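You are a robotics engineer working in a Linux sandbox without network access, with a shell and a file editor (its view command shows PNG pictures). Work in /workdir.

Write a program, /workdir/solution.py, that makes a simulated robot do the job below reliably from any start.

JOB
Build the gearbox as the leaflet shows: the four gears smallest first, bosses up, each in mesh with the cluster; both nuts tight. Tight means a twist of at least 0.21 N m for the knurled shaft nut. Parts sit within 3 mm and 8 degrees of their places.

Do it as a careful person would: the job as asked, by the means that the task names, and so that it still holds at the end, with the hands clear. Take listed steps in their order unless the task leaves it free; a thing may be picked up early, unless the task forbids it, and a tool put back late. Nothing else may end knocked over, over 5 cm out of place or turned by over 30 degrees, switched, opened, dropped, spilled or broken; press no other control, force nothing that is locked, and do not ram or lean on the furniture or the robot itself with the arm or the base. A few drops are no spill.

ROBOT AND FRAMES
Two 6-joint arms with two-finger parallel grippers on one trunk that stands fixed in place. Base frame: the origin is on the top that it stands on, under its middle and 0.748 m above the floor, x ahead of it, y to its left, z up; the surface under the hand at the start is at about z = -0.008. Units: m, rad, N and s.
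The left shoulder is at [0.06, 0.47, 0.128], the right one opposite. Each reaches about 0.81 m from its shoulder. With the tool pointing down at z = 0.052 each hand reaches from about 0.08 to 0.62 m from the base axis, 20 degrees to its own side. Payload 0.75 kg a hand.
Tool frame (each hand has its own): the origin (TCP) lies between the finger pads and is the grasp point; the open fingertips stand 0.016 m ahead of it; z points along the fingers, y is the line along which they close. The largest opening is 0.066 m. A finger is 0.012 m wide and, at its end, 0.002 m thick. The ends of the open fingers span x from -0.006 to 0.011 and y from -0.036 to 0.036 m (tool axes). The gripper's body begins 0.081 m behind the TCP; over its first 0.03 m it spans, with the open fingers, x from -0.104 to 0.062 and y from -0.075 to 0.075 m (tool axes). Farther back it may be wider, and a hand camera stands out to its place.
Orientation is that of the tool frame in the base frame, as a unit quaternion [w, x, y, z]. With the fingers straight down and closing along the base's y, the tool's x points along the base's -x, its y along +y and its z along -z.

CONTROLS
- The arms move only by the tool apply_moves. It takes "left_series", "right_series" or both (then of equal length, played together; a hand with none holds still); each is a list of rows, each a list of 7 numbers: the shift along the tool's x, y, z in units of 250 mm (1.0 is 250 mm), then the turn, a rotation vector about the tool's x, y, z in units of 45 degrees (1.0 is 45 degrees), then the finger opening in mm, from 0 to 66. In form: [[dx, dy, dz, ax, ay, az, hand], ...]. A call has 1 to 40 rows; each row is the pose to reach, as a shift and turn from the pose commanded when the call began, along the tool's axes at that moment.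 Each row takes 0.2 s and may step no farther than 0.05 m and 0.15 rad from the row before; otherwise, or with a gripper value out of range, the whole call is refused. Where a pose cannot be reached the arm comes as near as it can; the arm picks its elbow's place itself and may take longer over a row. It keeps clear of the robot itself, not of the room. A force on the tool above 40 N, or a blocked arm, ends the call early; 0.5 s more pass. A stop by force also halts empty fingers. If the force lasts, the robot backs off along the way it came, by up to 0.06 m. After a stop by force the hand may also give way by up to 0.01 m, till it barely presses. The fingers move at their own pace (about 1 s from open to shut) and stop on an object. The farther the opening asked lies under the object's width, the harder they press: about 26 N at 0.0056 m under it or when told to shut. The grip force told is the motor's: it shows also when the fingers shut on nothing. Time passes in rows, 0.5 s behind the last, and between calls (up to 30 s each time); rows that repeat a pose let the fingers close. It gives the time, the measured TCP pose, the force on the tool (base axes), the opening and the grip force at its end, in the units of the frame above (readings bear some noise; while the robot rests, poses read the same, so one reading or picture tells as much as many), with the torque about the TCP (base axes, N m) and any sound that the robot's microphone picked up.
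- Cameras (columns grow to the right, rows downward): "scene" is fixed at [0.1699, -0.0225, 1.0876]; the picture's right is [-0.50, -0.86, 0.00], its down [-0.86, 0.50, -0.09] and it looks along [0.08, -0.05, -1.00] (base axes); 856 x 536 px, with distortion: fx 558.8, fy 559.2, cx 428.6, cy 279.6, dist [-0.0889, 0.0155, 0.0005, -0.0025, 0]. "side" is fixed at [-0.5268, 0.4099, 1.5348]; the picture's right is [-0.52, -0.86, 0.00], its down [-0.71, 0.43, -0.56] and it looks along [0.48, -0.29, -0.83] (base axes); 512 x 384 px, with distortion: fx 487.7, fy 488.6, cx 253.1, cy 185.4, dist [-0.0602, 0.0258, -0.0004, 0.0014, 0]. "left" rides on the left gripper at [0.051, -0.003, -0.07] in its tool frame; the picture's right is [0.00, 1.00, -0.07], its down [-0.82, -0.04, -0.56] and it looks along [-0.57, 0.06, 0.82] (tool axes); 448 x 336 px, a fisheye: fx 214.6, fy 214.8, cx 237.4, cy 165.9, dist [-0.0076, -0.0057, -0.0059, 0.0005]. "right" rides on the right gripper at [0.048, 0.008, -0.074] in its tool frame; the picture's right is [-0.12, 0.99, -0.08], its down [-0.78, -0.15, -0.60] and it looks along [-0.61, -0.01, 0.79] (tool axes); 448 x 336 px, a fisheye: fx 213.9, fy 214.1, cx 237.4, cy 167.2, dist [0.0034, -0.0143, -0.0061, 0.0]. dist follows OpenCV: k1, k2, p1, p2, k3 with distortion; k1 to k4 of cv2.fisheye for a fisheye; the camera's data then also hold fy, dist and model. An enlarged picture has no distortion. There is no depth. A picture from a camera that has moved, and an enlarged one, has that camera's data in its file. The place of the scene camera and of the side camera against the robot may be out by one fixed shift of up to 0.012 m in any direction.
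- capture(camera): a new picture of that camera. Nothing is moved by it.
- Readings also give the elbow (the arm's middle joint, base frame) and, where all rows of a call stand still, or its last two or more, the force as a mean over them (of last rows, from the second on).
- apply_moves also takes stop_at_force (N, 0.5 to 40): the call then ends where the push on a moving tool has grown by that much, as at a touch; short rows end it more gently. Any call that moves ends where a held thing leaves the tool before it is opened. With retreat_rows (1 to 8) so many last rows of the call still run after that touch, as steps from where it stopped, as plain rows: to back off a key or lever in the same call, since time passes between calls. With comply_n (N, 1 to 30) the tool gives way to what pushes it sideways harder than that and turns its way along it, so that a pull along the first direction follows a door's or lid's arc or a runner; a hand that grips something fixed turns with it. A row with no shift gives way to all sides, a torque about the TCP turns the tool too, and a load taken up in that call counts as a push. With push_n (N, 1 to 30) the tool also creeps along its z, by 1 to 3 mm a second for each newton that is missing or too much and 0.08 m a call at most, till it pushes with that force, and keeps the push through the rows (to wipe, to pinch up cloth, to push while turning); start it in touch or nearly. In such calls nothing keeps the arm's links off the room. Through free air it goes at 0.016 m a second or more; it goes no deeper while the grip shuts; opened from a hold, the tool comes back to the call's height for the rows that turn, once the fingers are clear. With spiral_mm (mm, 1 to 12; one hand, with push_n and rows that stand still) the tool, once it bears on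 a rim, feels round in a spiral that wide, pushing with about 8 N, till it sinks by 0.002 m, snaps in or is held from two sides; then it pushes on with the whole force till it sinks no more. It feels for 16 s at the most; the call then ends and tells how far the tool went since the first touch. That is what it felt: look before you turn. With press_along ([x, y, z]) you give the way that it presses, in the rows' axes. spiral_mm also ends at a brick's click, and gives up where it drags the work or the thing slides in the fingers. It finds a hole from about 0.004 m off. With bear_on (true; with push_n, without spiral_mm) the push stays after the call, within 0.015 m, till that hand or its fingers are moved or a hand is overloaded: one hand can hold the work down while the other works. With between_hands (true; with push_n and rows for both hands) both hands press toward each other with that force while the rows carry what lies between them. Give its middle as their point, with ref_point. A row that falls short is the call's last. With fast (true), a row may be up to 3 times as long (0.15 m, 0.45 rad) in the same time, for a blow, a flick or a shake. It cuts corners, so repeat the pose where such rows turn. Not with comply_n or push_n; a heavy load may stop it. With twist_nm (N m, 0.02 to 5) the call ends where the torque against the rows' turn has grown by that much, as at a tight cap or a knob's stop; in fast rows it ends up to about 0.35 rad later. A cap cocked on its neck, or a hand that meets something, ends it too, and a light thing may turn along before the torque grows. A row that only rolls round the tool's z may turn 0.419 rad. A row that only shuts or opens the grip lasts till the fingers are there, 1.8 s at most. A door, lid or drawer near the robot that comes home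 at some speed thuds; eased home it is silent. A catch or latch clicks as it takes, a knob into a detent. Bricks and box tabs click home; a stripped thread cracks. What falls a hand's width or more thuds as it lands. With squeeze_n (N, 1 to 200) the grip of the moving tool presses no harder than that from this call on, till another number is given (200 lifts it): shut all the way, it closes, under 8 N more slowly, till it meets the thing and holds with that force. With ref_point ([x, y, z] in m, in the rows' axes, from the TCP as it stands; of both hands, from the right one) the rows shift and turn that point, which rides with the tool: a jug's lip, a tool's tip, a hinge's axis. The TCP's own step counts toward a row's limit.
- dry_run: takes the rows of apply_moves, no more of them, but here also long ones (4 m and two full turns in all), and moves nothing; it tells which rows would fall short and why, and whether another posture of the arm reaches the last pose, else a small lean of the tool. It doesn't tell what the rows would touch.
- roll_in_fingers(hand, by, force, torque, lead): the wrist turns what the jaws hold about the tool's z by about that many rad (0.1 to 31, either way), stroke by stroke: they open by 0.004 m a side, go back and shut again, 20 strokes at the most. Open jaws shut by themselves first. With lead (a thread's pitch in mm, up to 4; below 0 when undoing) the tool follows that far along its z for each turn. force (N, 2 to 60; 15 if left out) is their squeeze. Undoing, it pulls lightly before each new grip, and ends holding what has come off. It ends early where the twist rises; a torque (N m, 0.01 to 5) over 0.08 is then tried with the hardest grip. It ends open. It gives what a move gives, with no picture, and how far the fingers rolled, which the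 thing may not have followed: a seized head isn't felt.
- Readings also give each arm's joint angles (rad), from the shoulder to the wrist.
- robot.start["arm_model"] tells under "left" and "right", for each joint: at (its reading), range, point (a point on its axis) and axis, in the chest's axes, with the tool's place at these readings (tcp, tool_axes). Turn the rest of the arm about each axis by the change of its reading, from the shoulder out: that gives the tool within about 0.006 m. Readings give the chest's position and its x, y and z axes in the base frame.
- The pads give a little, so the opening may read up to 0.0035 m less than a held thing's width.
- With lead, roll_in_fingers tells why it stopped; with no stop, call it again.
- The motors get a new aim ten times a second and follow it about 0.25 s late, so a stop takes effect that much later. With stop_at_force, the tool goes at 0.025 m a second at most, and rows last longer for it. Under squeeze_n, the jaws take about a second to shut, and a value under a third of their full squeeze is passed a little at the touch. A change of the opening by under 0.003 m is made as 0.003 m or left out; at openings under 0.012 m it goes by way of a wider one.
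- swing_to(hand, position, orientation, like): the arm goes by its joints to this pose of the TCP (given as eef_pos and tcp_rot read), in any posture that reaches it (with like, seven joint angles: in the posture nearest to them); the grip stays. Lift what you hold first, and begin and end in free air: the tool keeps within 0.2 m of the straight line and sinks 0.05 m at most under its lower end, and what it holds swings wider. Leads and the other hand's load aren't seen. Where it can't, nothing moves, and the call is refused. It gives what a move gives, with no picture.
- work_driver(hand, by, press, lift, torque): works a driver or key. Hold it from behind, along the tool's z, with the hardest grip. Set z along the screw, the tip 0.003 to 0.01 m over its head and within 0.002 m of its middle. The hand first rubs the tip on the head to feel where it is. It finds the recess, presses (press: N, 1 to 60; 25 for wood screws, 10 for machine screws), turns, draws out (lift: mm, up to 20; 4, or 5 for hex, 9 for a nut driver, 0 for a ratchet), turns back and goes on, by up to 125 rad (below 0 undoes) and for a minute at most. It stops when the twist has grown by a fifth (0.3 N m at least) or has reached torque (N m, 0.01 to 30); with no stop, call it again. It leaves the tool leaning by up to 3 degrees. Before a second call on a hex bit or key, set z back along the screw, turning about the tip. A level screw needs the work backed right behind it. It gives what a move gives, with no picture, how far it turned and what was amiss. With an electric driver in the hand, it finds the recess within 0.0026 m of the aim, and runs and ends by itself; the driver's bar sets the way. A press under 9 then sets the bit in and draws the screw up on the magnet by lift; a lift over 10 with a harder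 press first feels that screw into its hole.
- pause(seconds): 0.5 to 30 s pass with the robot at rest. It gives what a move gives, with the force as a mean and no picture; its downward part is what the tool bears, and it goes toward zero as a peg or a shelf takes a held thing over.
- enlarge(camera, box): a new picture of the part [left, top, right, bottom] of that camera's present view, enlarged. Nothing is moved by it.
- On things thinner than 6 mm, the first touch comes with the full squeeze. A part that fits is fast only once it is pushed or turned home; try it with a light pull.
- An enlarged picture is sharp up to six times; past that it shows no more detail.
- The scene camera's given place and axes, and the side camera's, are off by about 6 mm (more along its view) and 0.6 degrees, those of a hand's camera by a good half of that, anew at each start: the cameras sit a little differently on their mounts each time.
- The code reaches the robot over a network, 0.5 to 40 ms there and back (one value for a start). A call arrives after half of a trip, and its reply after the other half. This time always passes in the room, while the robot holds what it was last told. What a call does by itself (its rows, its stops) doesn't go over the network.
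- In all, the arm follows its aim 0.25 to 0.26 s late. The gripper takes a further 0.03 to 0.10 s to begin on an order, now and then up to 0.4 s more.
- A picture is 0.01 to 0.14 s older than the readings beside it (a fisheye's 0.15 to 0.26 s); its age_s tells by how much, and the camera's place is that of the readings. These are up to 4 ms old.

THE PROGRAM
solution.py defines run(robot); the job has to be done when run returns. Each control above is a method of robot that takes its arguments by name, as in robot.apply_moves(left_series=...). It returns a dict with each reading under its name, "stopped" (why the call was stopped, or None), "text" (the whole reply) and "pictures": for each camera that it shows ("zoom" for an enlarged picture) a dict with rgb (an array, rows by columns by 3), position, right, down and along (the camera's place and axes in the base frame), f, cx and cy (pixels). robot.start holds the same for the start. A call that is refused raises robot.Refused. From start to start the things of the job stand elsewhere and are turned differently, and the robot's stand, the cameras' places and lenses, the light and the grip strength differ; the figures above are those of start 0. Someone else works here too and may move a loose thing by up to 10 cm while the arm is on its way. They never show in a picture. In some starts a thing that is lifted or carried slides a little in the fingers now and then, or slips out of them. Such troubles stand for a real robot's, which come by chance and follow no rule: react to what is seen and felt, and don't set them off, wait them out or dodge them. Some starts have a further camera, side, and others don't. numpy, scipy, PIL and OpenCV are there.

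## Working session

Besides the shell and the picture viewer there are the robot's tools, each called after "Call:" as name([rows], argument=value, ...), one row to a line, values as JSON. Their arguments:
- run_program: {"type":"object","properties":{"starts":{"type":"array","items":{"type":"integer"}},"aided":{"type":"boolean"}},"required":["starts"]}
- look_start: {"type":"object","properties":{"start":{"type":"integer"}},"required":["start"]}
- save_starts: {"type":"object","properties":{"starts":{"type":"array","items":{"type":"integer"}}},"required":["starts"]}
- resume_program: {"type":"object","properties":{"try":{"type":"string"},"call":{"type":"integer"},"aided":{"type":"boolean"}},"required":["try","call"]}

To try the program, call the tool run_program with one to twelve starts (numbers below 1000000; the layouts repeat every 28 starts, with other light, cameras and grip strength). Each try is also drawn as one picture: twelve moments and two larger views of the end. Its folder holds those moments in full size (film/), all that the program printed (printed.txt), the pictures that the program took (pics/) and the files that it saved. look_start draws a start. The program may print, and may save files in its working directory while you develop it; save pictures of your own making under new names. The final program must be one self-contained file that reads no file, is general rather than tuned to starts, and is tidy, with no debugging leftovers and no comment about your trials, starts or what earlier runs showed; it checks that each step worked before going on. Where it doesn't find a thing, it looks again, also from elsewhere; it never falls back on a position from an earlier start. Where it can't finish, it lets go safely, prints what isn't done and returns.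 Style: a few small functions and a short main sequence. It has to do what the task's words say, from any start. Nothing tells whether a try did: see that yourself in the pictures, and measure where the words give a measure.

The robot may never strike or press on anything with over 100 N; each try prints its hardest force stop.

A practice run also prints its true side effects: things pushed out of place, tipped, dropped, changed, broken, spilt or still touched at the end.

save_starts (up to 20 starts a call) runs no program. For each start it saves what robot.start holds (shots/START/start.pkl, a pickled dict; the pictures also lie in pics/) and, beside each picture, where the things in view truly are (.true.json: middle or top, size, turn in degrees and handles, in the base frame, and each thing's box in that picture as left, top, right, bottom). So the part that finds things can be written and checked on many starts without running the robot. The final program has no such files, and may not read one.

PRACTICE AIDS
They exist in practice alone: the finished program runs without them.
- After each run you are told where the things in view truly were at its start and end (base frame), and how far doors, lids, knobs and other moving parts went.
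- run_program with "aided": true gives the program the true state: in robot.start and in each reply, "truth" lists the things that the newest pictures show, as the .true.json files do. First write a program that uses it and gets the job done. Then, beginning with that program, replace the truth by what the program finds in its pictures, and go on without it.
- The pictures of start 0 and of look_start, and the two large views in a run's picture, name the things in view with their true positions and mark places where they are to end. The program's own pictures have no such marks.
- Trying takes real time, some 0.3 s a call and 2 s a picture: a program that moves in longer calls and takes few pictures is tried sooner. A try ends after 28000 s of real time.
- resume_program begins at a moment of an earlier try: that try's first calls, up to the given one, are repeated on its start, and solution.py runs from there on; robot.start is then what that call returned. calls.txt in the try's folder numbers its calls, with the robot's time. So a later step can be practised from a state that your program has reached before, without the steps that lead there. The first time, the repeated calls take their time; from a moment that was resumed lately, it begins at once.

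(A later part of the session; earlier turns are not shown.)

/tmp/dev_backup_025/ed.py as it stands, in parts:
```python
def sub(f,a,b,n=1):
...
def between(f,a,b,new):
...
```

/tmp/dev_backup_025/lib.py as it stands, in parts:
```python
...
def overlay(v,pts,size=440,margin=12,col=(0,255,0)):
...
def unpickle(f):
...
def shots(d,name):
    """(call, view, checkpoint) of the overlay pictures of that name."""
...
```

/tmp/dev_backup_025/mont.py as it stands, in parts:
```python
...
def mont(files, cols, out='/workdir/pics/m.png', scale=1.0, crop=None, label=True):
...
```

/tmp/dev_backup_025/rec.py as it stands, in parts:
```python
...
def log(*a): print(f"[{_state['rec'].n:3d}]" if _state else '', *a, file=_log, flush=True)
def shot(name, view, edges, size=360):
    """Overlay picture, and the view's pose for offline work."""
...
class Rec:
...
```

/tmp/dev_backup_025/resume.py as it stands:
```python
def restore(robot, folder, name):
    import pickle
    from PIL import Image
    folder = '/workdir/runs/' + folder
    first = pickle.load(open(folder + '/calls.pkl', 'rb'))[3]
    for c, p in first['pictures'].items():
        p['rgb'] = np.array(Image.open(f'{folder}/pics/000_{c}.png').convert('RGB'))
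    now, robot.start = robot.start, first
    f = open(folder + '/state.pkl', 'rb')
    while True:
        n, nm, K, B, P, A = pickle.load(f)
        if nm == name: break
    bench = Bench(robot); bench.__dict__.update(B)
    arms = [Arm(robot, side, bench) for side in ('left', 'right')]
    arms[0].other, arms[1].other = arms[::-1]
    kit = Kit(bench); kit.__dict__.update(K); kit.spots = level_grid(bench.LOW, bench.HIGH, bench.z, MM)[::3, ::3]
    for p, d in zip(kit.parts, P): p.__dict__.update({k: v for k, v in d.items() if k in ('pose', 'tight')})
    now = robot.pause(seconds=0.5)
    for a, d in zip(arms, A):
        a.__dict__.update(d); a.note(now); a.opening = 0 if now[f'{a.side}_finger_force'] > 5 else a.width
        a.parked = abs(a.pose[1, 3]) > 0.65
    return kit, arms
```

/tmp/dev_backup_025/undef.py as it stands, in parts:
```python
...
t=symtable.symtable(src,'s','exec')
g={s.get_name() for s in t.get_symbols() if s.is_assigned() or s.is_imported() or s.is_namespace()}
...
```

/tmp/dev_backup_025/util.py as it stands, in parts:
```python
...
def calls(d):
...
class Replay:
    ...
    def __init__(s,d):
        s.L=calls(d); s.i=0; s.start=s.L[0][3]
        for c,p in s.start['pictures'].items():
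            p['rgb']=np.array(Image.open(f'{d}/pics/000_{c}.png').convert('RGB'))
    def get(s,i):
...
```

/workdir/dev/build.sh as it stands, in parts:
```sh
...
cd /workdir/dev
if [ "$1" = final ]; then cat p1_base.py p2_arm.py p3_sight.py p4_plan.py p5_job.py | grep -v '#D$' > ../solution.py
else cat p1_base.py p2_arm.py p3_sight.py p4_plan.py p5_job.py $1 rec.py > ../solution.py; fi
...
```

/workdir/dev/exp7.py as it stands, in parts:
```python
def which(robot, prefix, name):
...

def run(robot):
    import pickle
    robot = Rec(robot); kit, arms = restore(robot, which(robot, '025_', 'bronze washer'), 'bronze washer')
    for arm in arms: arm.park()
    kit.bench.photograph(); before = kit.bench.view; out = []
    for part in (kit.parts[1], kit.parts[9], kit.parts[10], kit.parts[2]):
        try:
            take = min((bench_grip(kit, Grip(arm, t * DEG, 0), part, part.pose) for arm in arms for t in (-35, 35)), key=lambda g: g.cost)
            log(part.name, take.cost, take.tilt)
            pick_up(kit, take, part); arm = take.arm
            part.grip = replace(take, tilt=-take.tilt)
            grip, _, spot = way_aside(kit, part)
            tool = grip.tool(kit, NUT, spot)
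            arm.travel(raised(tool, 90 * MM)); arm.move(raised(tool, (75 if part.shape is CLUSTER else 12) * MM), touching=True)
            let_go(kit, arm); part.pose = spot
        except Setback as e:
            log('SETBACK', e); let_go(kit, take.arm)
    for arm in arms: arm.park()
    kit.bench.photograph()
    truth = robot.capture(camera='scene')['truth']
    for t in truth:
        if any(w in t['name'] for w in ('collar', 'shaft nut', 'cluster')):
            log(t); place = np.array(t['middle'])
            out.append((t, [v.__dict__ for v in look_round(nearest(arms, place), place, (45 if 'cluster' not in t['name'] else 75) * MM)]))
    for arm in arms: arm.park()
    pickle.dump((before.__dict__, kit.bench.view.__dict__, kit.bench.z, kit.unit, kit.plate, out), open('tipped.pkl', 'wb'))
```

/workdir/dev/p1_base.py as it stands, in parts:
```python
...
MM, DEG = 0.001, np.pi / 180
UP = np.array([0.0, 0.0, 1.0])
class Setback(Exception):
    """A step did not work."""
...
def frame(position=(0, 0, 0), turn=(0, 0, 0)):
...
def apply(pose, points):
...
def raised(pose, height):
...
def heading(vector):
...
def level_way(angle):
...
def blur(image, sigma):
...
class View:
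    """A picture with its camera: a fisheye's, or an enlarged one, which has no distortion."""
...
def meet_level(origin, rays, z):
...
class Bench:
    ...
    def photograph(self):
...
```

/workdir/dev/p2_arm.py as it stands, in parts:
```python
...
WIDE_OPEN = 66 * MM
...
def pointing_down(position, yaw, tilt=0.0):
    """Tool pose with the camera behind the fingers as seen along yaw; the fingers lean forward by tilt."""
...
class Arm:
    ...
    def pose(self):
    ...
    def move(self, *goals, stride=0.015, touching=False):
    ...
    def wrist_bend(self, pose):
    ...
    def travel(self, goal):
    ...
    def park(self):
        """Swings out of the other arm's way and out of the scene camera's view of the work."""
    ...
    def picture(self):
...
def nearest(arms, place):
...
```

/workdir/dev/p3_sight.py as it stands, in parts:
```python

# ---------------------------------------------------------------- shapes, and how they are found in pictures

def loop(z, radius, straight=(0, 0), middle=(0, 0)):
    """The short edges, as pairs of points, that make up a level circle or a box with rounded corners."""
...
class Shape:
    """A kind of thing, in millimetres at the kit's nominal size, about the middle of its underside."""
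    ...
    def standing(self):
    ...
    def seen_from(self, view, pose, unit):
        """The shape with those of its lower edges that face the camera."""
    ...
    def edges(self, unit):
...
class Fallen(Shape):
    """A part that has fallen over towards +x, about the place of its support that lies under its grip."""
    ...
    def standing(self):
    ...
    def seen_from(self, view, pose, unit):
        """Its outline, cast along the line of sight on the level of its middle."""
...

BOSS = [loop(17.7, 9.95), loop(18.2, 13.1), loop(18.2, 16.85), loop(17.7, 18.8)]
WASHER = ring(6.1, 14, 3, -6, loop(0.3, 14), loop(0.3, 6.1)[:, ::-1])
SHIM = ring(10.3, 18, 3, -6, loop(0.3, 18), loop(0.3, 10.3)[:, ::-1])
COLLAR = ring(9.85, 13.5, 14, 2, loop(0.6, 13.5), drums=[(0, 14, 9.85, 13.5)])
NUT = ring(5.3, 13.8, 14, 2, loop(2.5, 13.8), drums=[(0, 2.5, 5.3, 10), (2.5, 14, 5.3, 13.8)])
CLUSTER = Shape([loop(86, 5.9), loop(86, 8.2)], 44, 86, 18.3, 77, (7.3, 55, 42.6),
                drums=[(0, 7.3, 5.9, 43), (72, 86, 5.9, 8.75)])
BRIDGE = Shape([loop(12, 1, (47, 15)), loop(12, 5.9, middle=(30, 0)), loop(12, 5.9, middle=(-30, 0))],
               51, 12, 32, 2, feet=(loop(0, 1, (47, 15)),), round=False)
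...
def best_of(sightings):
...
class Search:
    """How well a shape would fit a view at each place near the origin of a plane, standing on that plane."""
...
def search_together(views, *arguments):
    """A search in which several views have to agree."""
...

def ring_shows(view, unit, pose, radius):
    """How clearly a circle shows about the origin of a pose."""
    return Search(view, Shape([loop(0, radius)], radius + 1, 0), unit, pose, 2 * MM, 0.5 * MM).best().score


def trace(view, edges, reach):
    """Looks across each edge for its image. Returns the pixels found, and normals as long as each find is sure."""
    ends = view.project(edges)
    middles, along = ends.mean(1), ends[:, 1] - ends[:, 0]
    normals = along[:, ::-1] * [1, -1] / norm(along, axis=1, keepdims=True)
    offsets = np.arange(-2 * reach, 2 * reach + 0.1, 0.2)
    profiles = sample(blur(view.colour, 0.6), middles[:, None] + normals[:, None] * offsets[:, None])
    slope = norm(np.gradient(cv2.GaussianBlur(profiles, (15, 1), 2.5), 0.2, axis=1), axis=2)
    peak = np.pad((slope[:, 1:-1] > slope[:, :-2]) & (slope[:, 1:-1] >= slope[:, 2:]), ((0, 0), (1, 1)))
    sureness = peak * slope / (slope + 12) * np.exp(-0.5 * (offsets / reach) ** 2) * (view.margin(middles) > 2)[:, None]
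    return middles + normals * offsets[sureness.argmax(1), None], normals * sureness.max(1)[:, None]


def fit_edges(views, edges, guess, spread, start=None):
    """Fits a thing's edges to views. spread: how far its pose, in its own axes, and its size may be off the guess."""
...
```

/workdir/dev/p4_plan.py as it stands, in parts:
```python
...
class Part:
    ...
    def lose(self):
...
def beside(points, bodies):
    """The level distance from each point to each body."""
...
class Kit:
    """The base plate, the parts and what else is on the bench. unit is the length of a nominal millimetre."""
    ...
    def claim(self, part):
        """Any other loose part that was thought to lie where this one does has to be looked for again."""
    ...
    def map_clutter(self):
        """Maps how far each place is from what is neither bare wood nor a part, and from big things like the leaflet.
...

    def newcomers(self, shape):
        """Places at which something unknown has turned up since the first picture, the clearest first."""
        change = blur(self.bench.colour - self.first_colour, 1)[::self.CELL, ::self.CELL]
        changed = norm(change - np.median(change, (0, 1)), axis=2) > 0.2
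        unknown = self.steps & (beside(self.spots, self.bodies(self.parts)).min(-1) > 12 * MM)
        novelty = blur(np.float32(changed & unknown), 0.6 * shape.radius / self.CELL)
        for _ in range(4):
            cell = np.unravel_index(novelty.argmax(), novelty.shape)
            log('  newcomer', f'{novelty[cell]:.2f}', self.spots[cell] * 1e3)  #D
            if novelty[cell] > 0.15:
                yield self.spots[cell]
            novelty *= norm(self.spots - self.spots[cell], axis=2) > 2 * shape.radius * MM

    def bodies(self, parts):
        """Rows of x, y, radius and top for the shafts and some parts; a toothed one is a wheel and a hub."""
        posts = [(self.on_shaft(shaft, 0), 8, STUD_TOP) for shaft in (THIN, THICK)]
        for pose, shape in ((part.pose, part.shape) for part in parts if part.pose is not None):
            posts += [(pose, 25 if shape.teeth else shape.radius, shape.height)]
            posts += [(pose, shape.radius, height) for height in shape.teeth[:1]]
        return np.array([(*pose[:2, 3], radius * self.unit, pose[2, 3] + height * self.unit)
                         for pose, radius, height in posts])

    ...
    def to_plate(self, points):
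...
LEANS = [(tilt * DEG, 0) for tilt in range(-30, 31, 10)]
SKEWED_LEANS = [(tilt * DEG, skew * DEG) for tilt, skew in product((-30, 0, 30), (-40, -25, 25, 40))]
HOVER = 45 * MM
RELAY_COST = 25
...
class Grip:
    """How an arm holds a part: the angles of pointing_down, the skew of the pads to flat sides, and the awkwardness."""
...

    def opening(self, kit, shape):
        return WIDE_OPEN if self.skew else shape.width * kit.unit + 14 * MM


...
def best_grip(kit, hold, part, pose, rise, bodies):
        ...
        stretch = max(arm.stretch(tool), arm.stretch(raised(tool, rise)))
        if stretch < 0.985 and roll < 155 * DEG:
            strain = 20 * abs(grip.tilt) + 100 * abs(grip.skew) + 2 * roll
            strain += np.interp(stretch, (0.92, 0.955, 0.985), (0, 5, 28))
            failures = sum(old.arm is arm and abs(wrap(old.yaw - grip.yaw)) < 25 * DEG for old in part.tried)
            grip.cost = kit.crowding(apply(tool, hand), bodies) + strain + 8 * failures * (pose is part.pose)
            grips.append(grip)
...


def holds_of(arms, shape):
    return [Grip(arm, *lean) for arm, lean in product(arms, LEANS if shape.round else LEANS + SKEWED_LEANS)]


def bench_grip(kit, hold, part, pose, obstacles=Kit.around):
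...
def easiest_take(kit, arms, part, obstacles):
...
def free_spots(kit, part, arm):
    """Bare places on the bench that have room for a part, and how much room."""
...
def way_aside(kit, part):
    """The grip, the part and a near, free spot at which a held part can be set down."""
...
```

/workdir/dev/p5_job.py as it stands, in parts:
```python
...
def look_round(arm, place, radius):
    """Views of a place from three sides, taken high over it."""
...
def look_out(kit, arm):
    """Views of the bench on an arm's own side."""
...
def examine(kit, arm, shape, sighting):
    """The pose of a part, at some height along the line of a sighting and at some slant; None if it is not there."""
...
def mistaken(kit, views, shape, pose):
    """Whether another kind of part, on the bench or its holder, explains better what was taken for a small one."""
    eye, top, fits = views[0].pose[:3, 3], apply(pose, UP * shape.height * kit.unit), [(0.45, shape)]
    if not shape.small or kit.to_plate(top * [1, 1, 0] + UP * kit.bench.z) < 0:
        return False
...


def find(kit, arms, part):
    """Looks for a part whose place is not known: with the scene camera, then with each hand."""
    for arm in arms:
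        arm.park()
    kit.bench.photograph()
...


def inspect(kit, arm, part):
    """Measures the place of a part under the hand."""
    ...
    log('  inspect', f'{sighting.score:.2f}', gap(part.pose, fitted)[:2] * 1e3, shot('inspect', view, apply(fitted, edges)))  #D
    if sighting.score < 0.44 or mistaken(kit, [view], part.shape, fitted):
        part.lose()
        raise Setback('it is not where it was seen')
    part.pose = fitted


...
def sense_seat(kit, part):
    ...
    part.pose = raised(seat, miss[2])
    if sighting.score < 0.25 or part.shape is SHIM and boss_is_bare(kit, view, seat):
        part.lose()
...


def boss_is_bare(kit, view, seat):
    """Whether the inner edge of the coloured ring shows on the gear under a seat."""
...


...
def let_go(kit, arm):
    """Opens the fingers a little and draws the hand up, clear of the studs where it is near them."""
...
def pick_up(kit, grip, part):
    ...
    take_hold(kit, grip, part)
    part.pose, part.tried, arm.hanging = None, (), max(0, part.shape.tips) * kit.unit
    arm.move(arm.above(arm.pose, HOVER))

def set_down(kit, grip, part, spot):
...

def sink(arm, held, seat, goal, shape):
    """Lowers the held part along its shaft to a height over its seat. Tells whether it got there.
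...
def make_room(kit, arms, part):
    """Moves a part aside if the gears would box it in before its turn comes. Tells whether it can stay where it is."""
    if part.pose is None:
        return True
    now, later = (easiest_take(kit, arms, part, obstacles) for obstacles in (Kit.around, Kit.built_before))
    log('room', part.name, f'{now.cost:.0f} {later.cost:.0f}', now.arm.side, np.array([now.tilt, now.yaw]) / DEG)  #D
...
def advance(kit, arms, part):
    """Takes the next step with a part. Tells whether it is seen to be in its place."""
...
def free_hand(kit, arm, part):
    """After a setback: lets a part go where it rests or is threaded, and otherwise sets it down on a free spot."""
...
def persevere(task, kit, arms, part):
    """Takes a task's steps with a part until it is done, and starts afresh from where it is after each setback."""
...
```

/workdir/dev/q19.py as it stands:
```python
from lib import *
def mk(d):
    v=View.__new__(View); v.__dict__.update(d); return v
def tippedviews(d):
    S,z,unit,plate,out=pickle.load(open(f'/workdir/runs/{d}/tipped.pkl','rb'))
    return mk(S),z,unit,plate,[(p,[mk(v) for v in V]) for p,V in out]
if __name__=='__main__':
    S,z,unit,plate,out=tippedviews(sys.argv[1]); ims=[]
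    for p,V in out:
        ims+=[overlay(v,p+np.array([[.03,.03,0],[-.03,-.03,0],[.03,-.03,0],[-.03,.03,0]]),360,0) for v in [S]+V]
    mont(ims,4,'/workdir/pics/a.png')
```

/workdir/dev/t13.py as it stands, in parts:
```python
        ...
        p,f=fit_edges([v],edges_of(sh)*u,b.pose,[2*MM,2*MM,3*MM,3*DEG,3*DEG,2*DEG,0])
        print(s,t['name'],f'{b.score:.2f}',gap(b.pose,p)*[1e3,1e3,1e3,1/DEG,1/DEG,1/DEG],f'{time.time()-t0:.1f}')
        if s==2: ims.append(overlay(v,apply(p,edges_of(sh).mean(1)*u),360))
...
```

View /workdir/pics/a.png

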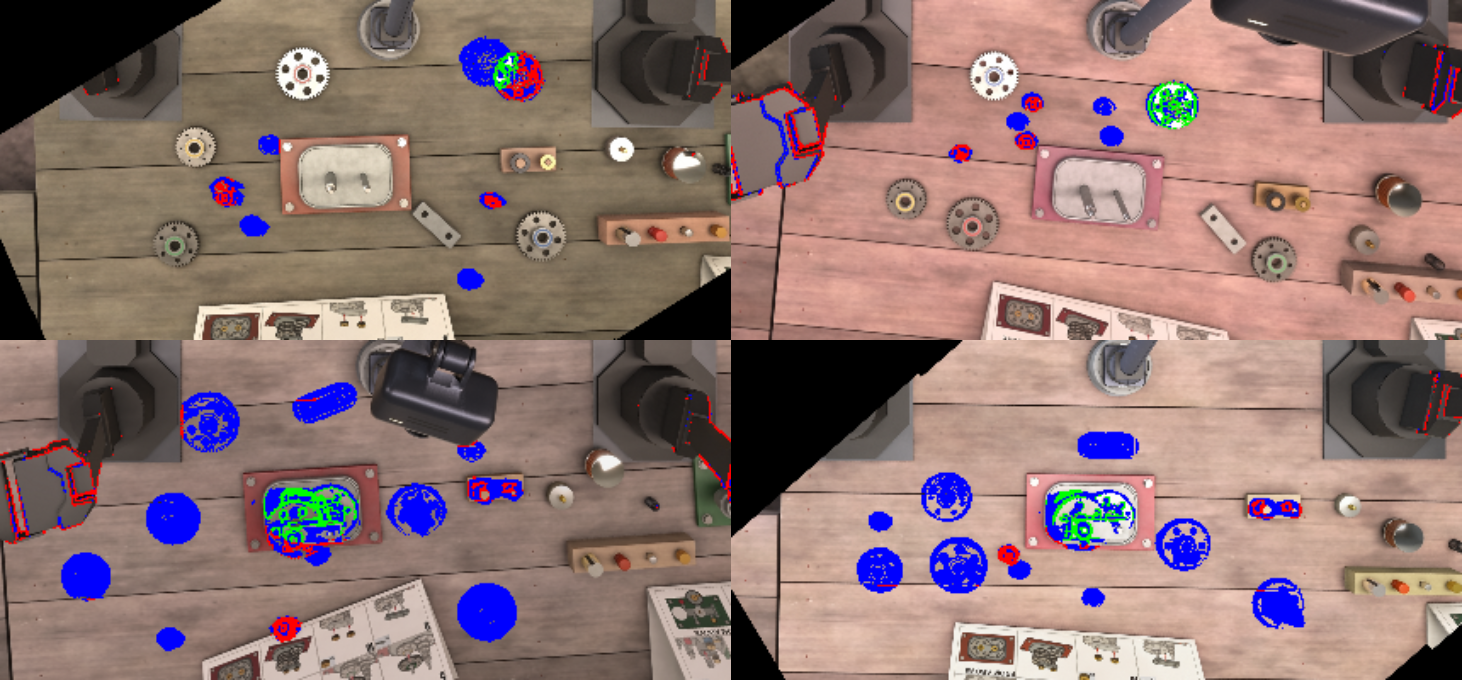

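```bash
cd /workdir/dev; python - <<'E'
from ed import *
f='p4_plan.py'
between(f,'    def newcomers','    def bodies','''    def newcomers(self, part):
        """Places near where a part was lost at which something unknown has turned up since the first picture."""
        change = blur(self.bench.colour - self.first_colour, 1)[::self.CELL, ::self.CELL]
        changed = norm(change - np.median(change, (0, 1)), axis=2) > 0.2
        unknown = self.steps & (beside(self.spots, self.bodies(self.parts)).min(-1) > 12 * MM)
        novelty = blur(np.float32(changed & unknown & (abs(self.spots[..., 1]) < 0.55)), part.shape.radius / 5)
        novelty /= 1 + norm(self.spots - part.lost_at[:3, 3], axis=2) / 0.4
        for _ in range(3):
            place = self.spots[np.unravel_index(novelty.argmax(), novelty.shape)]
            log('  newcomer', f'{novelty.max():.2f}', place * 1e3)  #D
            if novelty.max() > 0.2:
                yield place
            novelty *= norm(self.spots - place, axis=2) > 2 * part.shape.radius * MM

''')
sub(f,'''HOVER = 45 * MM''','''STEEPEST = -35 * DEG, 40 * DEG
HOVER = 45 * MM''')
sub(f,'''    def opening(self, kit, shape):''','''    def righting(self, shape, pose):
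        """By how much the tilt can be changed to turn a fallen part upright."""
        forward = np.sign(np.cos(self.yaw - heading(pose[:3, 0])))
        return np.clip(self.tilt + forward * shape.slant, *STEEPEST) - self.tilt

    def opening(self, kit, shape):''')
sub(f,'''            strain += np.interp(stretch, (0.92, 0.955, 0.985), (0, 5, 28))
''','''            strain += np.interp(stretch, (0.92, 0.955, 0.985), (0, 5, 28))
            strain += 200 * max(0, min(part.shape.slant - 30 * DEG, 75 * DEG) - abs(grip.righting(part.shape, pose)))
''')
sub(f,'''    return [Grip(arm, *lean) for arm, lean in product(arms, LEANS if shape.round else LEANS + SKEWED_LEANS)]''','''    more = SKEWED_LEANS if shape is BRIDGE else [(tilt, 0) for tilt in STEEPEST if shape.slant]
    return [Grip(arm, *lean) for arm, lean in product(arms, LEANS + more)]''')
f='p5_job.py'
between(f,'def find(kit','def inspect','''def find_fallen(kit, arms, part):
    """Looks where something has turned up, and notes the part's pose and shape if it has fallen over there."""
    shapes = [Fallen(part.shape, slant) for slant in np.arange(0, 140, 15) * DEG]
    for place in kit.newcomers(part):
        views = look_round(nearest(arms, place), place + UP * 10 * MM, (part.shape.radius + 35) * kit.unit)
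        supports = [frame(place + UP * rise * kit.unit) for rise in ((0, 10, 22) if kit.to_plate(place) < 0 else [0])]
        best = best_of(search_together(views, shape, kit.unit, support @ frame(turn=UP * yaw) @ frame(-shape.middle * MM),
                                       18 * MM, 0.7 * MM).best()
                       for shape, support, yaw in product(shapes, supports, np.arange(0, 360, 8) * DEG))
        log('  fallen', f'{best.score:.2f} {best.shape.slant / DEG:.0f}', best.pose[:3, 3] * 1e3, [shot(f'fallen{i}', v, apply(best.pose, best.shape.seen_from(v, best.pose, kit.unit).edges(kit.unit))) for i, v in enumerate(views)])  #D
        if best.score > 0.39 and best.shape.slant > 35 * DEG:
            part.pose, part.shape = best.pose, best.shape
        if best.score > 0.55 or part.pose is not None:
            return


def find_standing(kit, arms, part):
    """Examines what is most like a part: in the scene picture, and then in the views of each hand."""
    decoys = []
    for scout in (None, *arms):
        views = look_out(kit, scout) if scout else [kit.bench.view]
        for _ in range(3):
            sighting = kit.spot(part, views, (0, 20, 35) if scout else (0, 35, 70, 105), decoys)
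            log('  candidate', f'{sighting.score:.2f}', sighting.pose[:3, 3] * 1e3)  #D
            if sighting.score < 0.28:
                break
            part.pose = examine(kit, nearest(arms, sighting.pose[:3, 3]), part.shape, sighting)
            if part.pose is not None:
                return
            decoys.append(sighting.pose)
    raise Setback('it is nowhere to be seen')


def find(kit, arms, part):
    for arm in arms:
        arm.park()
    part.shape = part.shape.standing()
    kit.bench.photograph()
    kit.map_clutter()
    if part.shape.drums and part.lost_at is not None:
        find_fallen(kit, arms, part)
    if part.pose is None:
        find_standing(kit, arms, part)
    kit.claim(part)


''')
sub(f,'''    if sighting.score < 0.44 or mistaken(kit, [view], part.shape, fitted):
        part.lose()
        raise Setback('it is not where it was seen')
    part.pose = fitted
''','''    if sighting.score < (0.33 if part.shape.slant else 0.44) or mistaken(kit, [view], part.shape, fitted):
        part.lose()
        raise Setback('it is not where it was seen')
    part.pose = fitted
    if part.shape is NUT and ring_shows(view, kit.unit, raised(fitted, NUT.height * kit.unit), NUT_HUB) > 0.42:
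        part.shape = Fallen(NUT, np.pi)
        raise Setback('it lies upside down')
''')
sub(f,'if not shape.small or kit.to_plate','if shape.slant or not shape.small or kit.to_plate')
between(f,'def boss_is_bare','# ------','')
sub(f,'part.shape is SHIM and boss_is_bare(kit, view, seat):','part.shape is SHIM and ring_shows(view, kit.unit, seat, BOSS_RING) > 0.5:')
sub('p3_sight.py','BOSS = [loop(17.7, 9.95), loop(18.2, 13.1),','BOSS_RING, NUT_HUB = 13.1, 10\nBOSS = [loop(17.7, 9.95), loop(18.2, BOSS_RING),')
sub('p3_sight.py','(0, 2.5, 5.3, 10)','(0, 2.5, 5.3, NUT_HUB)')
sub(f,'max(0, part.shape.tips) * kit.unit\n','max(0, part.shape.standing().tips) * kit.unit\n')
sub(f,'''def sink(arm''','''def set_upright(kit, arms, part):
    """Takes a fallen part with the hand leaning one way, and sets it down with the hand leaning the other way."""
    grip = easiest_take(kit, arms, part, Kit.around)
    log('upright', f'{grip.cost:.0f}', grip.arm.side, np.array([grip.tilt, grip.yaw, grip.righting(part.shape, part.pose)]) / DEG)  #D
    if grip.cost == np.inf:
        raise Setback('it is out of reach')
    turned = replace(grip, tilt=grip.tilt + grip.righting(part.shape, part.pose))
    pick_up(kit, grip, part)
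    part.grip, part.shape = turned, part.shape.standing()
    set_down(kit, *way_aside(kit, part))
    part.lose()


def sink(arm''')
sub(f,'''        find(kit, arms, part)
    else:''','''        find(kit, arms, part)
    elif part.shape.slant:
        set_upright(kit, arms, part)
    else:''')
sub(f,'''    if part.pose is None:
        return True
    now, later''','''    if part.pose is None or part.shape.slant:
        return True
    now, later''')
E
sed -i 's/^    kit = Kit(bench); kit.__dict__.update(K)/    bench.colour = None; kit = Kit(bench); kit.__dict__.update(K)/' resume.py
python - <<'E'
s=open('/workdir/dev/exp7.py').read()
s=s[:s.index('def run')]+'''def run(robot):
    robot = Rec(robot); kit, arms = restore(robot, which(robot, '025_', 'bronze washer'), 'bronze washer')
    for arm in arms: arm.park()
    kit.bench.photograph(); kit.first_colour = kit.bench.colour
    def truth(word):
        for arm in arms: arm.park()
        log('TRUTH', [(t['centre'], t.get('tilt')) for t in robot.capture(camera='scene')['truth'] if word in t['name']])
    for part, word in ((kit.parts[2], 'cluster'), (kit.parts[1], 'collar'), (kit.parts[9], 'shaft nut'), (kit.parts[10], 'shaft nut')):
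        log('=====', part.name)
        try:
            if part.shape is CLUSTER:
                take = easiest_take(kit, arms, part, Kit.around); arm = take.arm
                pick_up(kit, take, part)
                spots, room = free_spots(kit, part, arm); i = np.argmax(room - 5 * np.maximum(0, norm(spots - arm.shoulder, axis=1) - .42))
                yaw = heading(spots[i] - arm.shoulder); way = level_way(yaw); spot = frame(spots[i] - way * 0.075)
                tool = replace(take, yaw=yaw).tool(kit, CLUSTER, spot); arm.travel(raised(tool, HOVER)); arm.move(tool, touching=True)
                pivot = spot[:3, 3] + way * 42 * MM; r = tool[:3, 3] - pivot
                arm.move(*[pointing_down(pivot + apply(frame(turn=np.cross(UP, way) * a * DEG), r), yaw, take.tilt - a * DEG / 4) for a in range(10, 101, 10)], touching=True)
            else:
                take = min((bench_grip(kit, Grip(arm, t, 0), part, part.pose) for arm in arms for t in STEEPEST), key=lambda g: g.cost)
                pick_up(kit, take, part); arm = take.arm
                part.grip = replace(take, tilt=sum(STEEPEST) - take.tilt)
                grip, _, spot = way_aside(kit, part); set_down(kit, grip, part, spot)
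            let_go(kit, arm); part.pose = spot; part.lose(); truth(word)
            if part is kit.parts[10]:
                find(kit, arms, part); part.pose = part.pose @ frame(turn=UP * np.pi); set_upright(kit, arms, part); truth(word)
        except Setback as e:
            log('SETBACK', e); free_hand(kit, take.arm, part)
        def task(kit, arms, part):
            if part.pose is not None and not part.shape.slant:
                take = easiest_take(kit, arms, part, Kit.around); take.arm.opening = WIDE_OPEN
                take.arm.travel(raised(take.tool(kit, part.shape, part.pose), HOVER)); inspect(kit, take.arm, part); return True
            advance(kit, arms, part)
            if part.pose is None: truth(word)
        with suppress(Setback): persevere(task, kit, arms, part)
    for arm in arms: arm.park()
'''
open('/workdir/dev/exp9.py','w').write(s)
E
python undef.py | grep -v "unused local"; ./build.sh "resume.py exp9.py"
```

```text
unused globals {'run'}
1743 ../solution.py
```

Call:
resume_program(try="025_start44", call=64, aided=true)

```text
start 44: the program ran to its end; ended at 744 s after 307 calls; force stops 1, the hardest at 43 N; side effects: none; picture: runs/031_start44/film.png
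truly, at the start (base frame, m): bronze washer middle [0.224, 0.273, 0.035], turned -87.0 degrees; spacer collar middle [0.207, -0.207, 0.006], turned -89.0 degrees; black shim middle [0.227, 0.226, 0.035], turned -87.0 degrees; stepped gear cluster middle [0.056, 0.179, 0.04], turned -134.0 degrees; smallest gear middle [0.212, -0.336, 0.008], turned 156.0 degrees; small gear middle [0.383, -0.368, 0.008], turned 6.0 degrees; large gear middle [0.36, 0.273, 0.008], turned -43.0 degrees; largest gear middle [0.08, -0.149, 0.008], turned 76.0 degrees; bearing bridge middle [0.342, 0.089, 0.005], turned 48.0 degrees; knurled shaft nut middle [0.439, 0.149, 0.006], turned -138.0 degrees; knurled shaft nut middle [0.35, -0.235, 0.006], turned 60.0 degrees; leaflet middle [0.576, -0.104, 0.136], turned -86.0 degrees; throttle slide middle [0.344, 0.402, 0.04], turned -62.0 degrees; red choke plunger middle [0.341, 0.454, 0.036], turned -87.0 degrees; knurled tower cap middle [0.204, 0.408, 0.016], turned -137.0 degrees; silver pilot jet middle [0.338, 0.507, 0.033], turned -87.0 degrees
truly, at the end (base frame, m):
```

```bash
cd /workdir/dev; grep -v -E "descend|rivals|at grip" ../runs/031_start44/log.txt | cut -c1-200 | head -90
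```

```text
[ 11] ===== gear cluster
[ 14]   inspect 0.81 [1.3 0.8] 
[ 22]    .. apply_moves {'stopped': 'stopped in row 17 (left hand): the force on the tool passed its limit at 43 N (the readings are from after the stop); the commanded pose is now the measured one'}
[ 26] TRUTH [([0.085, 0.15, 0.04], 0)]
[ 35]   newcomer 0.32 [ 90.  157.    1.6]
[ 45]   fallen 0.23 0 [ 92.7 149.    1.6] ['', '', '']
[ 45]   newcomer 0.02 [117.   73.    1.6]
[ 45]   newcomer 0.02 [ 63.  241.    1.6]
[ 45]   candidate 0.70 [ 92.  151.    1.6]
[ 54]   examine 0.65 [ 92.3 150.8   1. ] [-0.  -0.2] ['', '', '']
[ 57]   inspect 0.80 [0.4 0.3] 
[ 57] ===== spacer collar
[ 62]   inspect 0.78 [-0.9 -1.9] 
[ 76] TRUTH [([0.282, -0.296, 0.012], 90)]
[ 85]   newcomer 0.48 [ 285.  -299.     1.6]
[ 94]   fallen 0.45 90 [ 281.8 -296.2    1.6] ['', '', '']
[ 94] upright 7 right [-20.  40.  60.]
[ 97]   inspect 0.49 [0.4 1.1] 
[109] TRUTH [([0.303, -0.4, 0.006], 0)]
[118]   newcomer 0.42 [ 300.  -401.     1.6]
[127]   fallen 0.73 0 [ 301.5 -400.4    1.6] ['', '', '']
[127]   candidate 0.85 [ 302.  -401.     1.6]
[136]   examine 0.83 [ 301.1 -400.8    1.9] [1.6 0.5] ['', '', '']
[139]   inspect 0.73 [0.6 0.3] 
[139] ===== first nut
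[142]   inspect 0.72 [0.4 1.1] 
[158] TRUTH [([0.439, 0.149, 0.006], 0), ([0.319, -0.278, 0.012], 90)]
[167]   newcomer 0.58 [ 324.  -281.     1.6]
[176]   fallen 0.46 90 [ 320.  -277.9    1.6] ['', '', '']
[176] upright 12 right [ 30.  68. -65.]
[179]   inspect 0.47 [-1.1 -1.6] 
[191] TRUTH [([0.439, 0.149, 0.006], 0), ([0.285, -0.334, 0.006], 0)]
[200]   newcomer 0.63 [ 285.  -335.     1.6]
[209]   fallen 0.71 0 [ 285.4 -334.1    1.6] ['', '', '']
[209]   candidate 0.79 [ 286.  -334.     1.6]
[218]   examine 0.79 [ 284.9 -334.3    2.5] [1.5 1. ] ['', '', '']
[221]   inspect 0.57 [0.9 0.7] 
[221] ===== second nut
[225]   inspect 0.71 [1.3 0.7] 
[239] TRUTH [([0.309, 0.333, 0.012], 90), ([0.285, -0.334, 0.006], 0)]
[248]   newcomer 0.61 [321.  334.    1.6]
[257]   fallen 0.48 90 [318.4 330.6   1.6] ['', '', '']
[257] upright 8 left [-20. -28.  60.]
[260]   inspect 0.45 [-1.8  1.1] 
[272]    .. apply_moves {'left hand out of reach, approached as far as the arm can': "row 2 (row 2: the arm can't take that pose from this posture; short by 0.008 m and 0.0 rad)"}
[272] SETBACK a pose is out of reach
[285]   newcomer 0.68 [171.  229.    1.6]
[294]   fallen 0.67 0 [172.2 228.    1.6] ['', '', '']
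[294]   candidate 0.88 [172.  227.    1.6]
[303]   examine 0.76 [172.8 228.4   0.5] [-1.5 -2.2] ['', '', '']
[306]   inspect 0.60 [-0.8  0.3] 
```

```bash
cd /workdir; python dev/mont.py m 5 0.42 runs/031_start44/ov/0045_fallen*.jpg runs/031_start44/ov/0257_fallen1.jpg runs/031_start44/ov/0260_inspect.jpg runs/031_start44/ov/0294_fallen1.jpg runs/031_start44/ov/0306_inspect.jpg runs/031_start44/ov/0179_inspect.jpg runs/031_start44/ov/0221_inspect.jpg runs/031_start44/ov/0057_inspect.jpg; cd dev; python - <<'E'
from lib import *
L=unpickle('../runs/031_start44/calls.pkl')
for l in L[265:276]:
    if l[1]=='apply_moves': print(l[0],l[3]['left_eef_pos'],l[3]['left_joint angles'],l[3]['left_force'],l[3]['left_gripper_width'])
for l in L[-8:]:
    print(l[0],l[1],[t for t in l[3].get('truth',[]) if 'shaft nut' in t['name']])
E
```

```text
265 [0.3154, 0.3394, 0.0681] [0.492, 0.18, 0.0, 1.957, -0.028, 1.41, -0.061] [-1.4, 0.3, -10.2] 0.0238
266 [0.1664, 0.2447, 0.058] [1.138, -0.506, 0.0, 2.819, -0.052, 0.178, -0.035] [-0.5, -0.1, 9.7] 0.0238
267 [0.1689, 0.2471, 0.0235] [1.114, -0.33, 0.0, 2.873, -0.058, -0.044, -0.04] [-0.7, 0.0, 10.6] 0.0238
268 [0.1632, 0.244, 0.0319] [1.143, -0.377, 0.0, 2.862, -0.009, 0.01, -0.075] [0.0, -1.0, -16.0] 0.0238
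269 [0.168, 0.2464, 0.0224] [1.119, -0.321, 0.0, 2.875, -0.037, -0.056, -0.049] [0.6, 0.2, 6.5] 0.0238
270 [0.165, 0.2403, 0.013] [1.14, -0.243, 0.0, 2.885, -0.01, -0.168, -0.079] [-2.0, 3.2, 24.4] 0.0238
271 [0.1663, 0.2427, 0.0109] [1.133, -0.236, 0.0, 2.89, -0.007, -0.173, -0.077] [-0.9, 6.6, 23.3] 0.0343
272 [0.1636, 0.2398, 0.035] [1.148, -0.377, 0.0, 2.857, -0.003, -0.005, -0.084] [0.0, -0.9, -15.3] 0.0357
273 [0.164, 0.24, 0.0353] [1.147, -0.379, 0.0, 2.857, -0.012, -0.002, -0.079] [0.8, -3.2, -10.2] 0.0
274 [0.164, 0.2398, 0.0353] [1.147, -0.379, 0.0, 2.857, -0.014, -0.002, -0.072] [1.0, -3.8, -8.5] 0.032
275 [0.1671, 0.2343, 0.0955] [1.152, -0.621, 0.0, 2.761, -0.033, 0.279, -0.051] [4.2, -3.7, -12.4] 0.032
300 enlarge []
301 apply_moves []
302 pause []
303 enlarge []
304 apply_moves []
305 pause []
306 enlarge []
307 apply_moves []
```

View /workdir/pics/m.png

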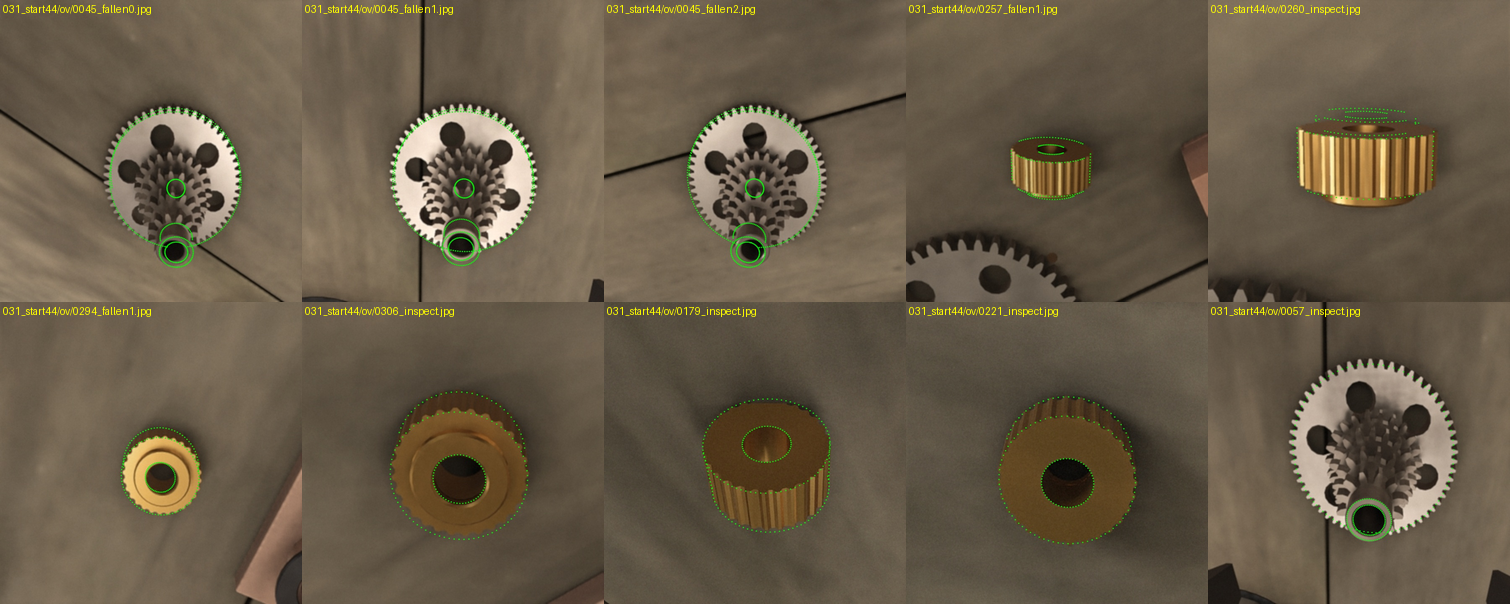

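```bash
cd /workdir/dev; sed -n 30,70p util.py; ls ../runs/031_start44/pics | tail -4; cat > q21.py <<'E'
from q19 import *
import glob
def rviews(d,name):
    L=unpickle(f'../runs/{d}/calls.pkl'); files=sorted(glob.glob(f'../runs/{d}/pics/*.png')); P=[l for l in L[1:] if l[3].get('pictures')]; files=files[-len(P):]
    by={l[0]:(l,f) for l,f in zip(P,files)}
    for n,nm,pose in unpickle(f'../runs/{d}/views.pkl'):
        if nm==name:
            l,f=by[n]; p=dict(next(iter(l[3]['pictures'].values()))); p['rgb']=np.array(Image.open(f).convert('RGB')); v=View(p); v.pose=pose; yield n,v
if __name__=='__main__':
  C=[]
  s=unpickle('../runs/025_start44/state.pkl')[0]
  C+=[(f'x{n}',v,s) for n,v in rviews('031_start44','inspect') if n in (221,306)]
  for d in sorted(glob.glob('../runs/02[45]*')):
    d=d.split('/')[-1]; C+=[(f'{d[-2:]}.{n}',v,s) for n,v,s in shots(d,'inspect') if 'nut' in s[1]]
  ims=[]
  for nm,v,s in C:
    unit,z=s[2]['unit'],s[3]['z']; c=meet_level(v.pose[:3,3],v.pose[:3,:3]@np.r_[(v.size/2-v.centre)/v.focal,1],z+7*unit)
    b=Search(v,NUT.seen_from(v,frame([*c[:2],z]),unit),unit,frame([*c[:2],z]),15*MM,.5*MM).best()
    r=[Search(v,Shape([loop(h,r)],14,14),unit,b.pose,1*MM,p*MM).best().score for p in (.3,.5,.8) for h,r in ((14,9),(14,9.5),(13.5,10),(11.5,10))]
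    if max(r)>.13: print(nm,f'{b.score:.2f}',np.array(r)); ims.append(overlay(v,apply(b.pose,NUT.edges(unit)[::8,0]),240,20))
  mont(ims[:12],6,'/workdir/pics/a.png')
E
python q21.py | grep -v ^pics
```

```text
    X,Y=np.meshgrid(xs,ys,indexing='ij')
    uv=proj(p,np.stack([X,Y,np.full_like(X,z)],-1)).astype(np.float32)
    return cv2.remap(p['rgb'],uv[...,0],uv[...,1],cv2.INTER_LINEAR)
def calls(d):
    L=[]
    with open(d+'/calls.pkl','rb') as f:
        while True:
            try: L.append(pickle.load(f))
            except Exception: break
    F=sorted([f for f in glob.glob(d+'/pics/*.png') if not f.split('/')[-1].startswith('000_')],key=lambda f:int(f.split('/')[-1].split('_')[0]))
    P=[c for c in L if c[1] in('capture','enlarge') and 'refused' not in c[3]]
    if len(F)!=len(P): print('pics',len(F),len(P))
    for c,f in zip(P[::-1],F[::-1]) if len(F)>len(P) else zip(P,F): c[3]['file']=f
    return L
class Replay:
    """Hands out recorded replies in order (skipping to the next call of the asked kind)."""
    class Refused(Exception): pass
    def __init__(s,d):
        s.L=calls(d); s.i=0; s.start=s.L[0][3]
        for c,p in s.start['pictures'].items():
            p['rgb']=np.array(Image.open(f'{d}/pics/000_{c}.png').convert('RGB'))
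    def get(s,i):
        r=s.L[i][3]
        if 'file' in r:
            r=dict(r); r['pictures']={c:dict(p,rgb=np.array(Image.open(r['file']).convert('RGB'))) for c,p in r['pictures'].items()}
        return r
    def __getattr__(s,name):
        def call(**kw):
            s.i+=1
            while s.L[s.i][1]!=name: s.i+=1
            return s.get(s.i)
        return call
411_zoom.json
411_zoom.png
414_zoom.json
414_zoom.png
x306 0.61 [0.27 0.35 0.42 0.33 0.26 0.31 0.34 0.27 0.22 0.22 0.26 0.26]
38.506 0.68 [0.02 0.02 0.03 0.08 0.02 0.03 0.03 0.09 0.02 0.02 0.03 0.26]
41.415 0.65 [0.01 0.01 0.02 0.02 0.   0.01 0.   0.07 0.01 0.   0.01 0.16]
85.464 0.69 [0.08 0.08 0.06 0.02 0.07 0.07 0.05 0.03 0.16 0.12 0.08 0.06]
85.567 0.71 [0.08 0.08 0.09 0.08 0.11 0.11 0.11 0.09 0.15 0.15 0.16 0.18]
91.671 0.60 [0.06 0.05 0.07 0.07 0.09 0.11 0.12 0.13 0.18 0.18 0.19 0.19]
03.746 0.62 [0.05 0.06 0.08 0.09 0.05 0.06 0.11 0.12 0.09 0.12 0.14 0.13]
39.413 0.60 [0.16 0.16 0.17 0.16 0.16 0.2  0.18 0.2  0.19 0.21 0.21 0.21]
39.421 0.65 [0.1  0.12 0.11 0.11 0.11 0.12 0.12 0.11 0.12 0.13 0.13 0.12]
45.518 0.65 [0.41 0.72 0.75 0.65 0.52 0.59 0.63 0.53 0.43 0.43 0.36 0.41]
46.368 0.64 [0.   0.01 0.01 0.1  0.   0.   0.   0.18 0.   0.   0.   0.3 ]
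46.384 0.56 [0.28 0.24 0.27 0.27 0.31 0.28 0.32 0.3  0.35 0.34 0.35 0.35]
46.481 0.67 [0.07 0.07 0.08 0.08 0.1  0.1  0.11 0.11 0.13 0.13 0.14 0.13]
48.400 0.63 [0.05 0.1  0.13 0.12 0.04 0.07 0.11 0.13 0.06 0.11 0.13 0.12]
51.576 0.64 [0.03 0.03 0.04 0.03 0.03 0.03 0.02 0.02 0.05 0.05 0.04 0.23]
```

View /workdir/pics/a.png

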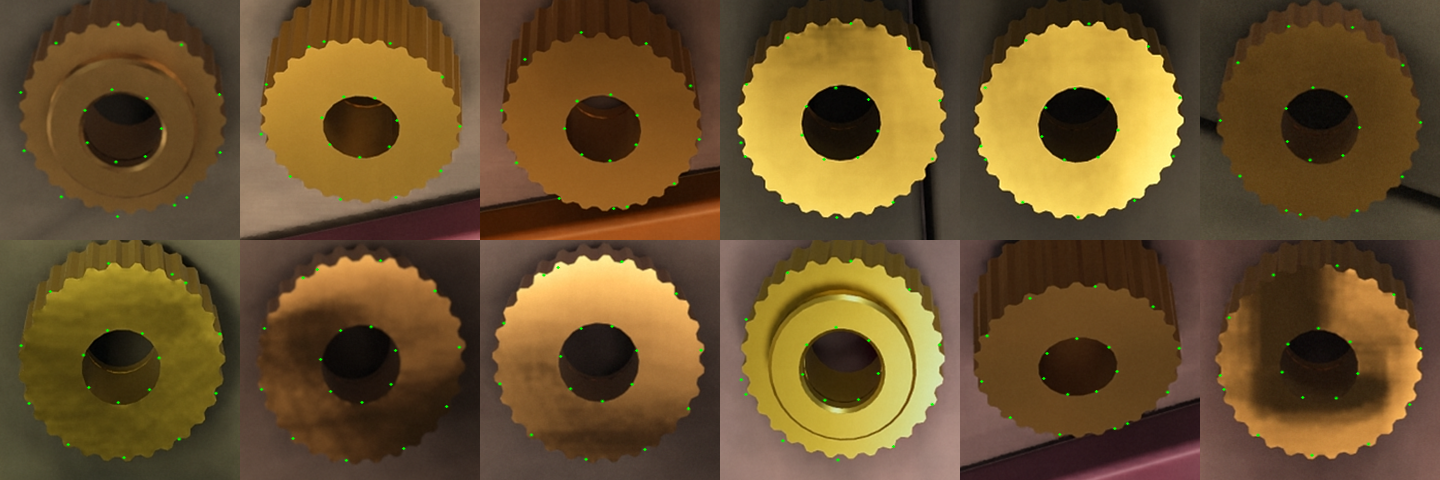

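```bash
cd /workdir/dev; python - <<'E'
from ed import *
f='p3_sight.py'
between(f,'def ring_shows','def trace','''def ring_shows(view, unit, pose, radius, reach):
    """How clearly a circle shows about a place within reach of a pose's origin."""
    return Search(view, Shape([loop(0, radius)], radius + 1, 0), unit, pose, reach, reach / 4).best().score


def hub_shows(view, unit, pose):
    """Whether a nut has the hub of its underside on top; a reflection on its face would show beside the hub too."""
    rim, face = (ring_shows(view, unit, raised(pose, 13.5 * unit), radius, 1.1 * MM) for radius in (NUT_HUB, 7.8))
    log('  hub', f'{rim:.2f} {face:.2f}')  #D
    return rim - face > 0.18


''')
f='p5_job.py'
sub(f,'ring_shows(view, kit.unit, raised(fitted, NUT.height * kit.unit), NUT_HUB) > 0.42','hub_shows(view, kit.unit, fitted)')
sub(f,'seat, BOSS_RING)','seat, BOSS_RING, 2 * MM)')
sub('p4_plan.py','if stretch < 0.985 and roll < 155 * DEG:','if stretch < 0.985 and roll < 155 * DEG and 0.25 < arm.wrist_bend(tool) < 2.1:')
s=open('q21.py').read()
i=s.index('    r=[Search'); s=s[:i]+'''    f,_=fit_edges([v],b.shape.edges(unit),b.pose,[MM,MM,0,0,0,0,0]); r=[ring_shows(v,unit,raised(f,13.5*unit),r,1.1*MM) for r in (10,7.8)]
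    if r[0]-r[1]>.04: print(nm,np.array(r))
'''
open('q21.py','w').write(s)
s=open('exp9.py').read()
s=s.replace("yaw, take.tilt - a * DEG / 4) for a in range(10, 101, 10)], touching=True)","yaw, take.tilt - a * DEG / 3) for a in range(10, 111, 10)], touching=True)").replace("pivot = spot[:3, 3] + way * 42 * MM; r = tool[:3, 3] - pivot","arm.grip(0.03); arm.grip(0, 5); pivot = spot[:3, 3] + way * 42 * MM; r = (tool[:3, 3] - pivot) * .98")
open('exp9.py','w').write(s)
E
python q21.py | grep -v ^pics; ./build.sh "resume.py exp9.py"
```

```text
x306 [0.43 0.24]
45.518 [0.78 0.39]
46.384 [0.24 0.16]
48.400 [0.12 0.  ]
1750 ../solution.py
```

Call:
resume_program(try="025_start46", call=64, aided=true)

```text
start 46: the program ran to its end; ended at 769 s after 336 calls; force stops 0; side effects: none; picture: runs/032_start46/film.png
truly, at the start (base frame, m): bronze washer middle [0.297, 0.31, 0.03], turned -95.0 degrees; spacer collar middle [0.141, -0.023, 0.001], turned -175.0 degrees; black shim middle [0.293, 0.264, 0.03], turned -95.0 degrees; stepped gear cluster middle [0.136, 0.101, 0.035], turned 154.0 degrees; smallest gear middle [0.303, -0.371, 0.003], turned 94.0 degrees; small gear middle [0.408, 0.275, 0.003], turned -166.0 degrees; large gear middle [0.085, -0.217, 0.003], turned -77.0 degrees; largest gear middle [0.345, -0.254, 0.003], turned 110.0 degrees; bearing bridge middle [0.353, 0.185, 0.001], turned -139.0 degrees; knurled shaft nut middle [0.192, -0.01, 0.002], turned -179.0 degrees; knurled shaft nut middle [0.168, -0.175, 0.002], turned 148.0 degrees; leaflet middle [0.584, -0.033, 0.127], turned -102.0 degrees; throttle slide middle [0.434, 0.421, 0.036], turned -70.0 degrees; knurled tower cap middle [0.37, 0.431, 0.011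], turned -112.0 degrees; red choke plunger middle [0.437, 0.474, 0.032], turned -95.0 degrees; orange air filter middle [0.285, 0.476, 0.02], turned -70.0 degrees
truly, at the end (base frame, m): bronze washer middle [0.297, 0.31, 0.03], turned -95.0 degrees; spacer collar middle [0.215, 0.225, 0.001], turned 131.0 degrees; black shim middle [0.293, 0.264, 0.03], turned -95.0 degrees; stepped gear cluster middle [0.137, 0.231, 0.035], turned 165.0 degrees; smallest gear middle [0.303, -0.371, 0.003], turned 94.0 degrees; small gear middle [0.408, 0.275, 0.003], turned -166.0 degrees; large gear middle [0.085, -0.217, 0.003], turned -77.0 degrees; largest gear middle [0.345, -0.254, 0.003], turned 110.0 degrees; bearing bridge middle [0.353, 0.185, 0.001], turned -139.0 degrees; knurled shaft nut middle [0.091, 0.162, 0.002], turned -106.0 degrees; knurled shaft nut middle [0.216, -0.273, 0.002], turned 117.0 degrees; orange air filter middle [0.285, 0.476, 0.02], turned -70.0 degrees
```

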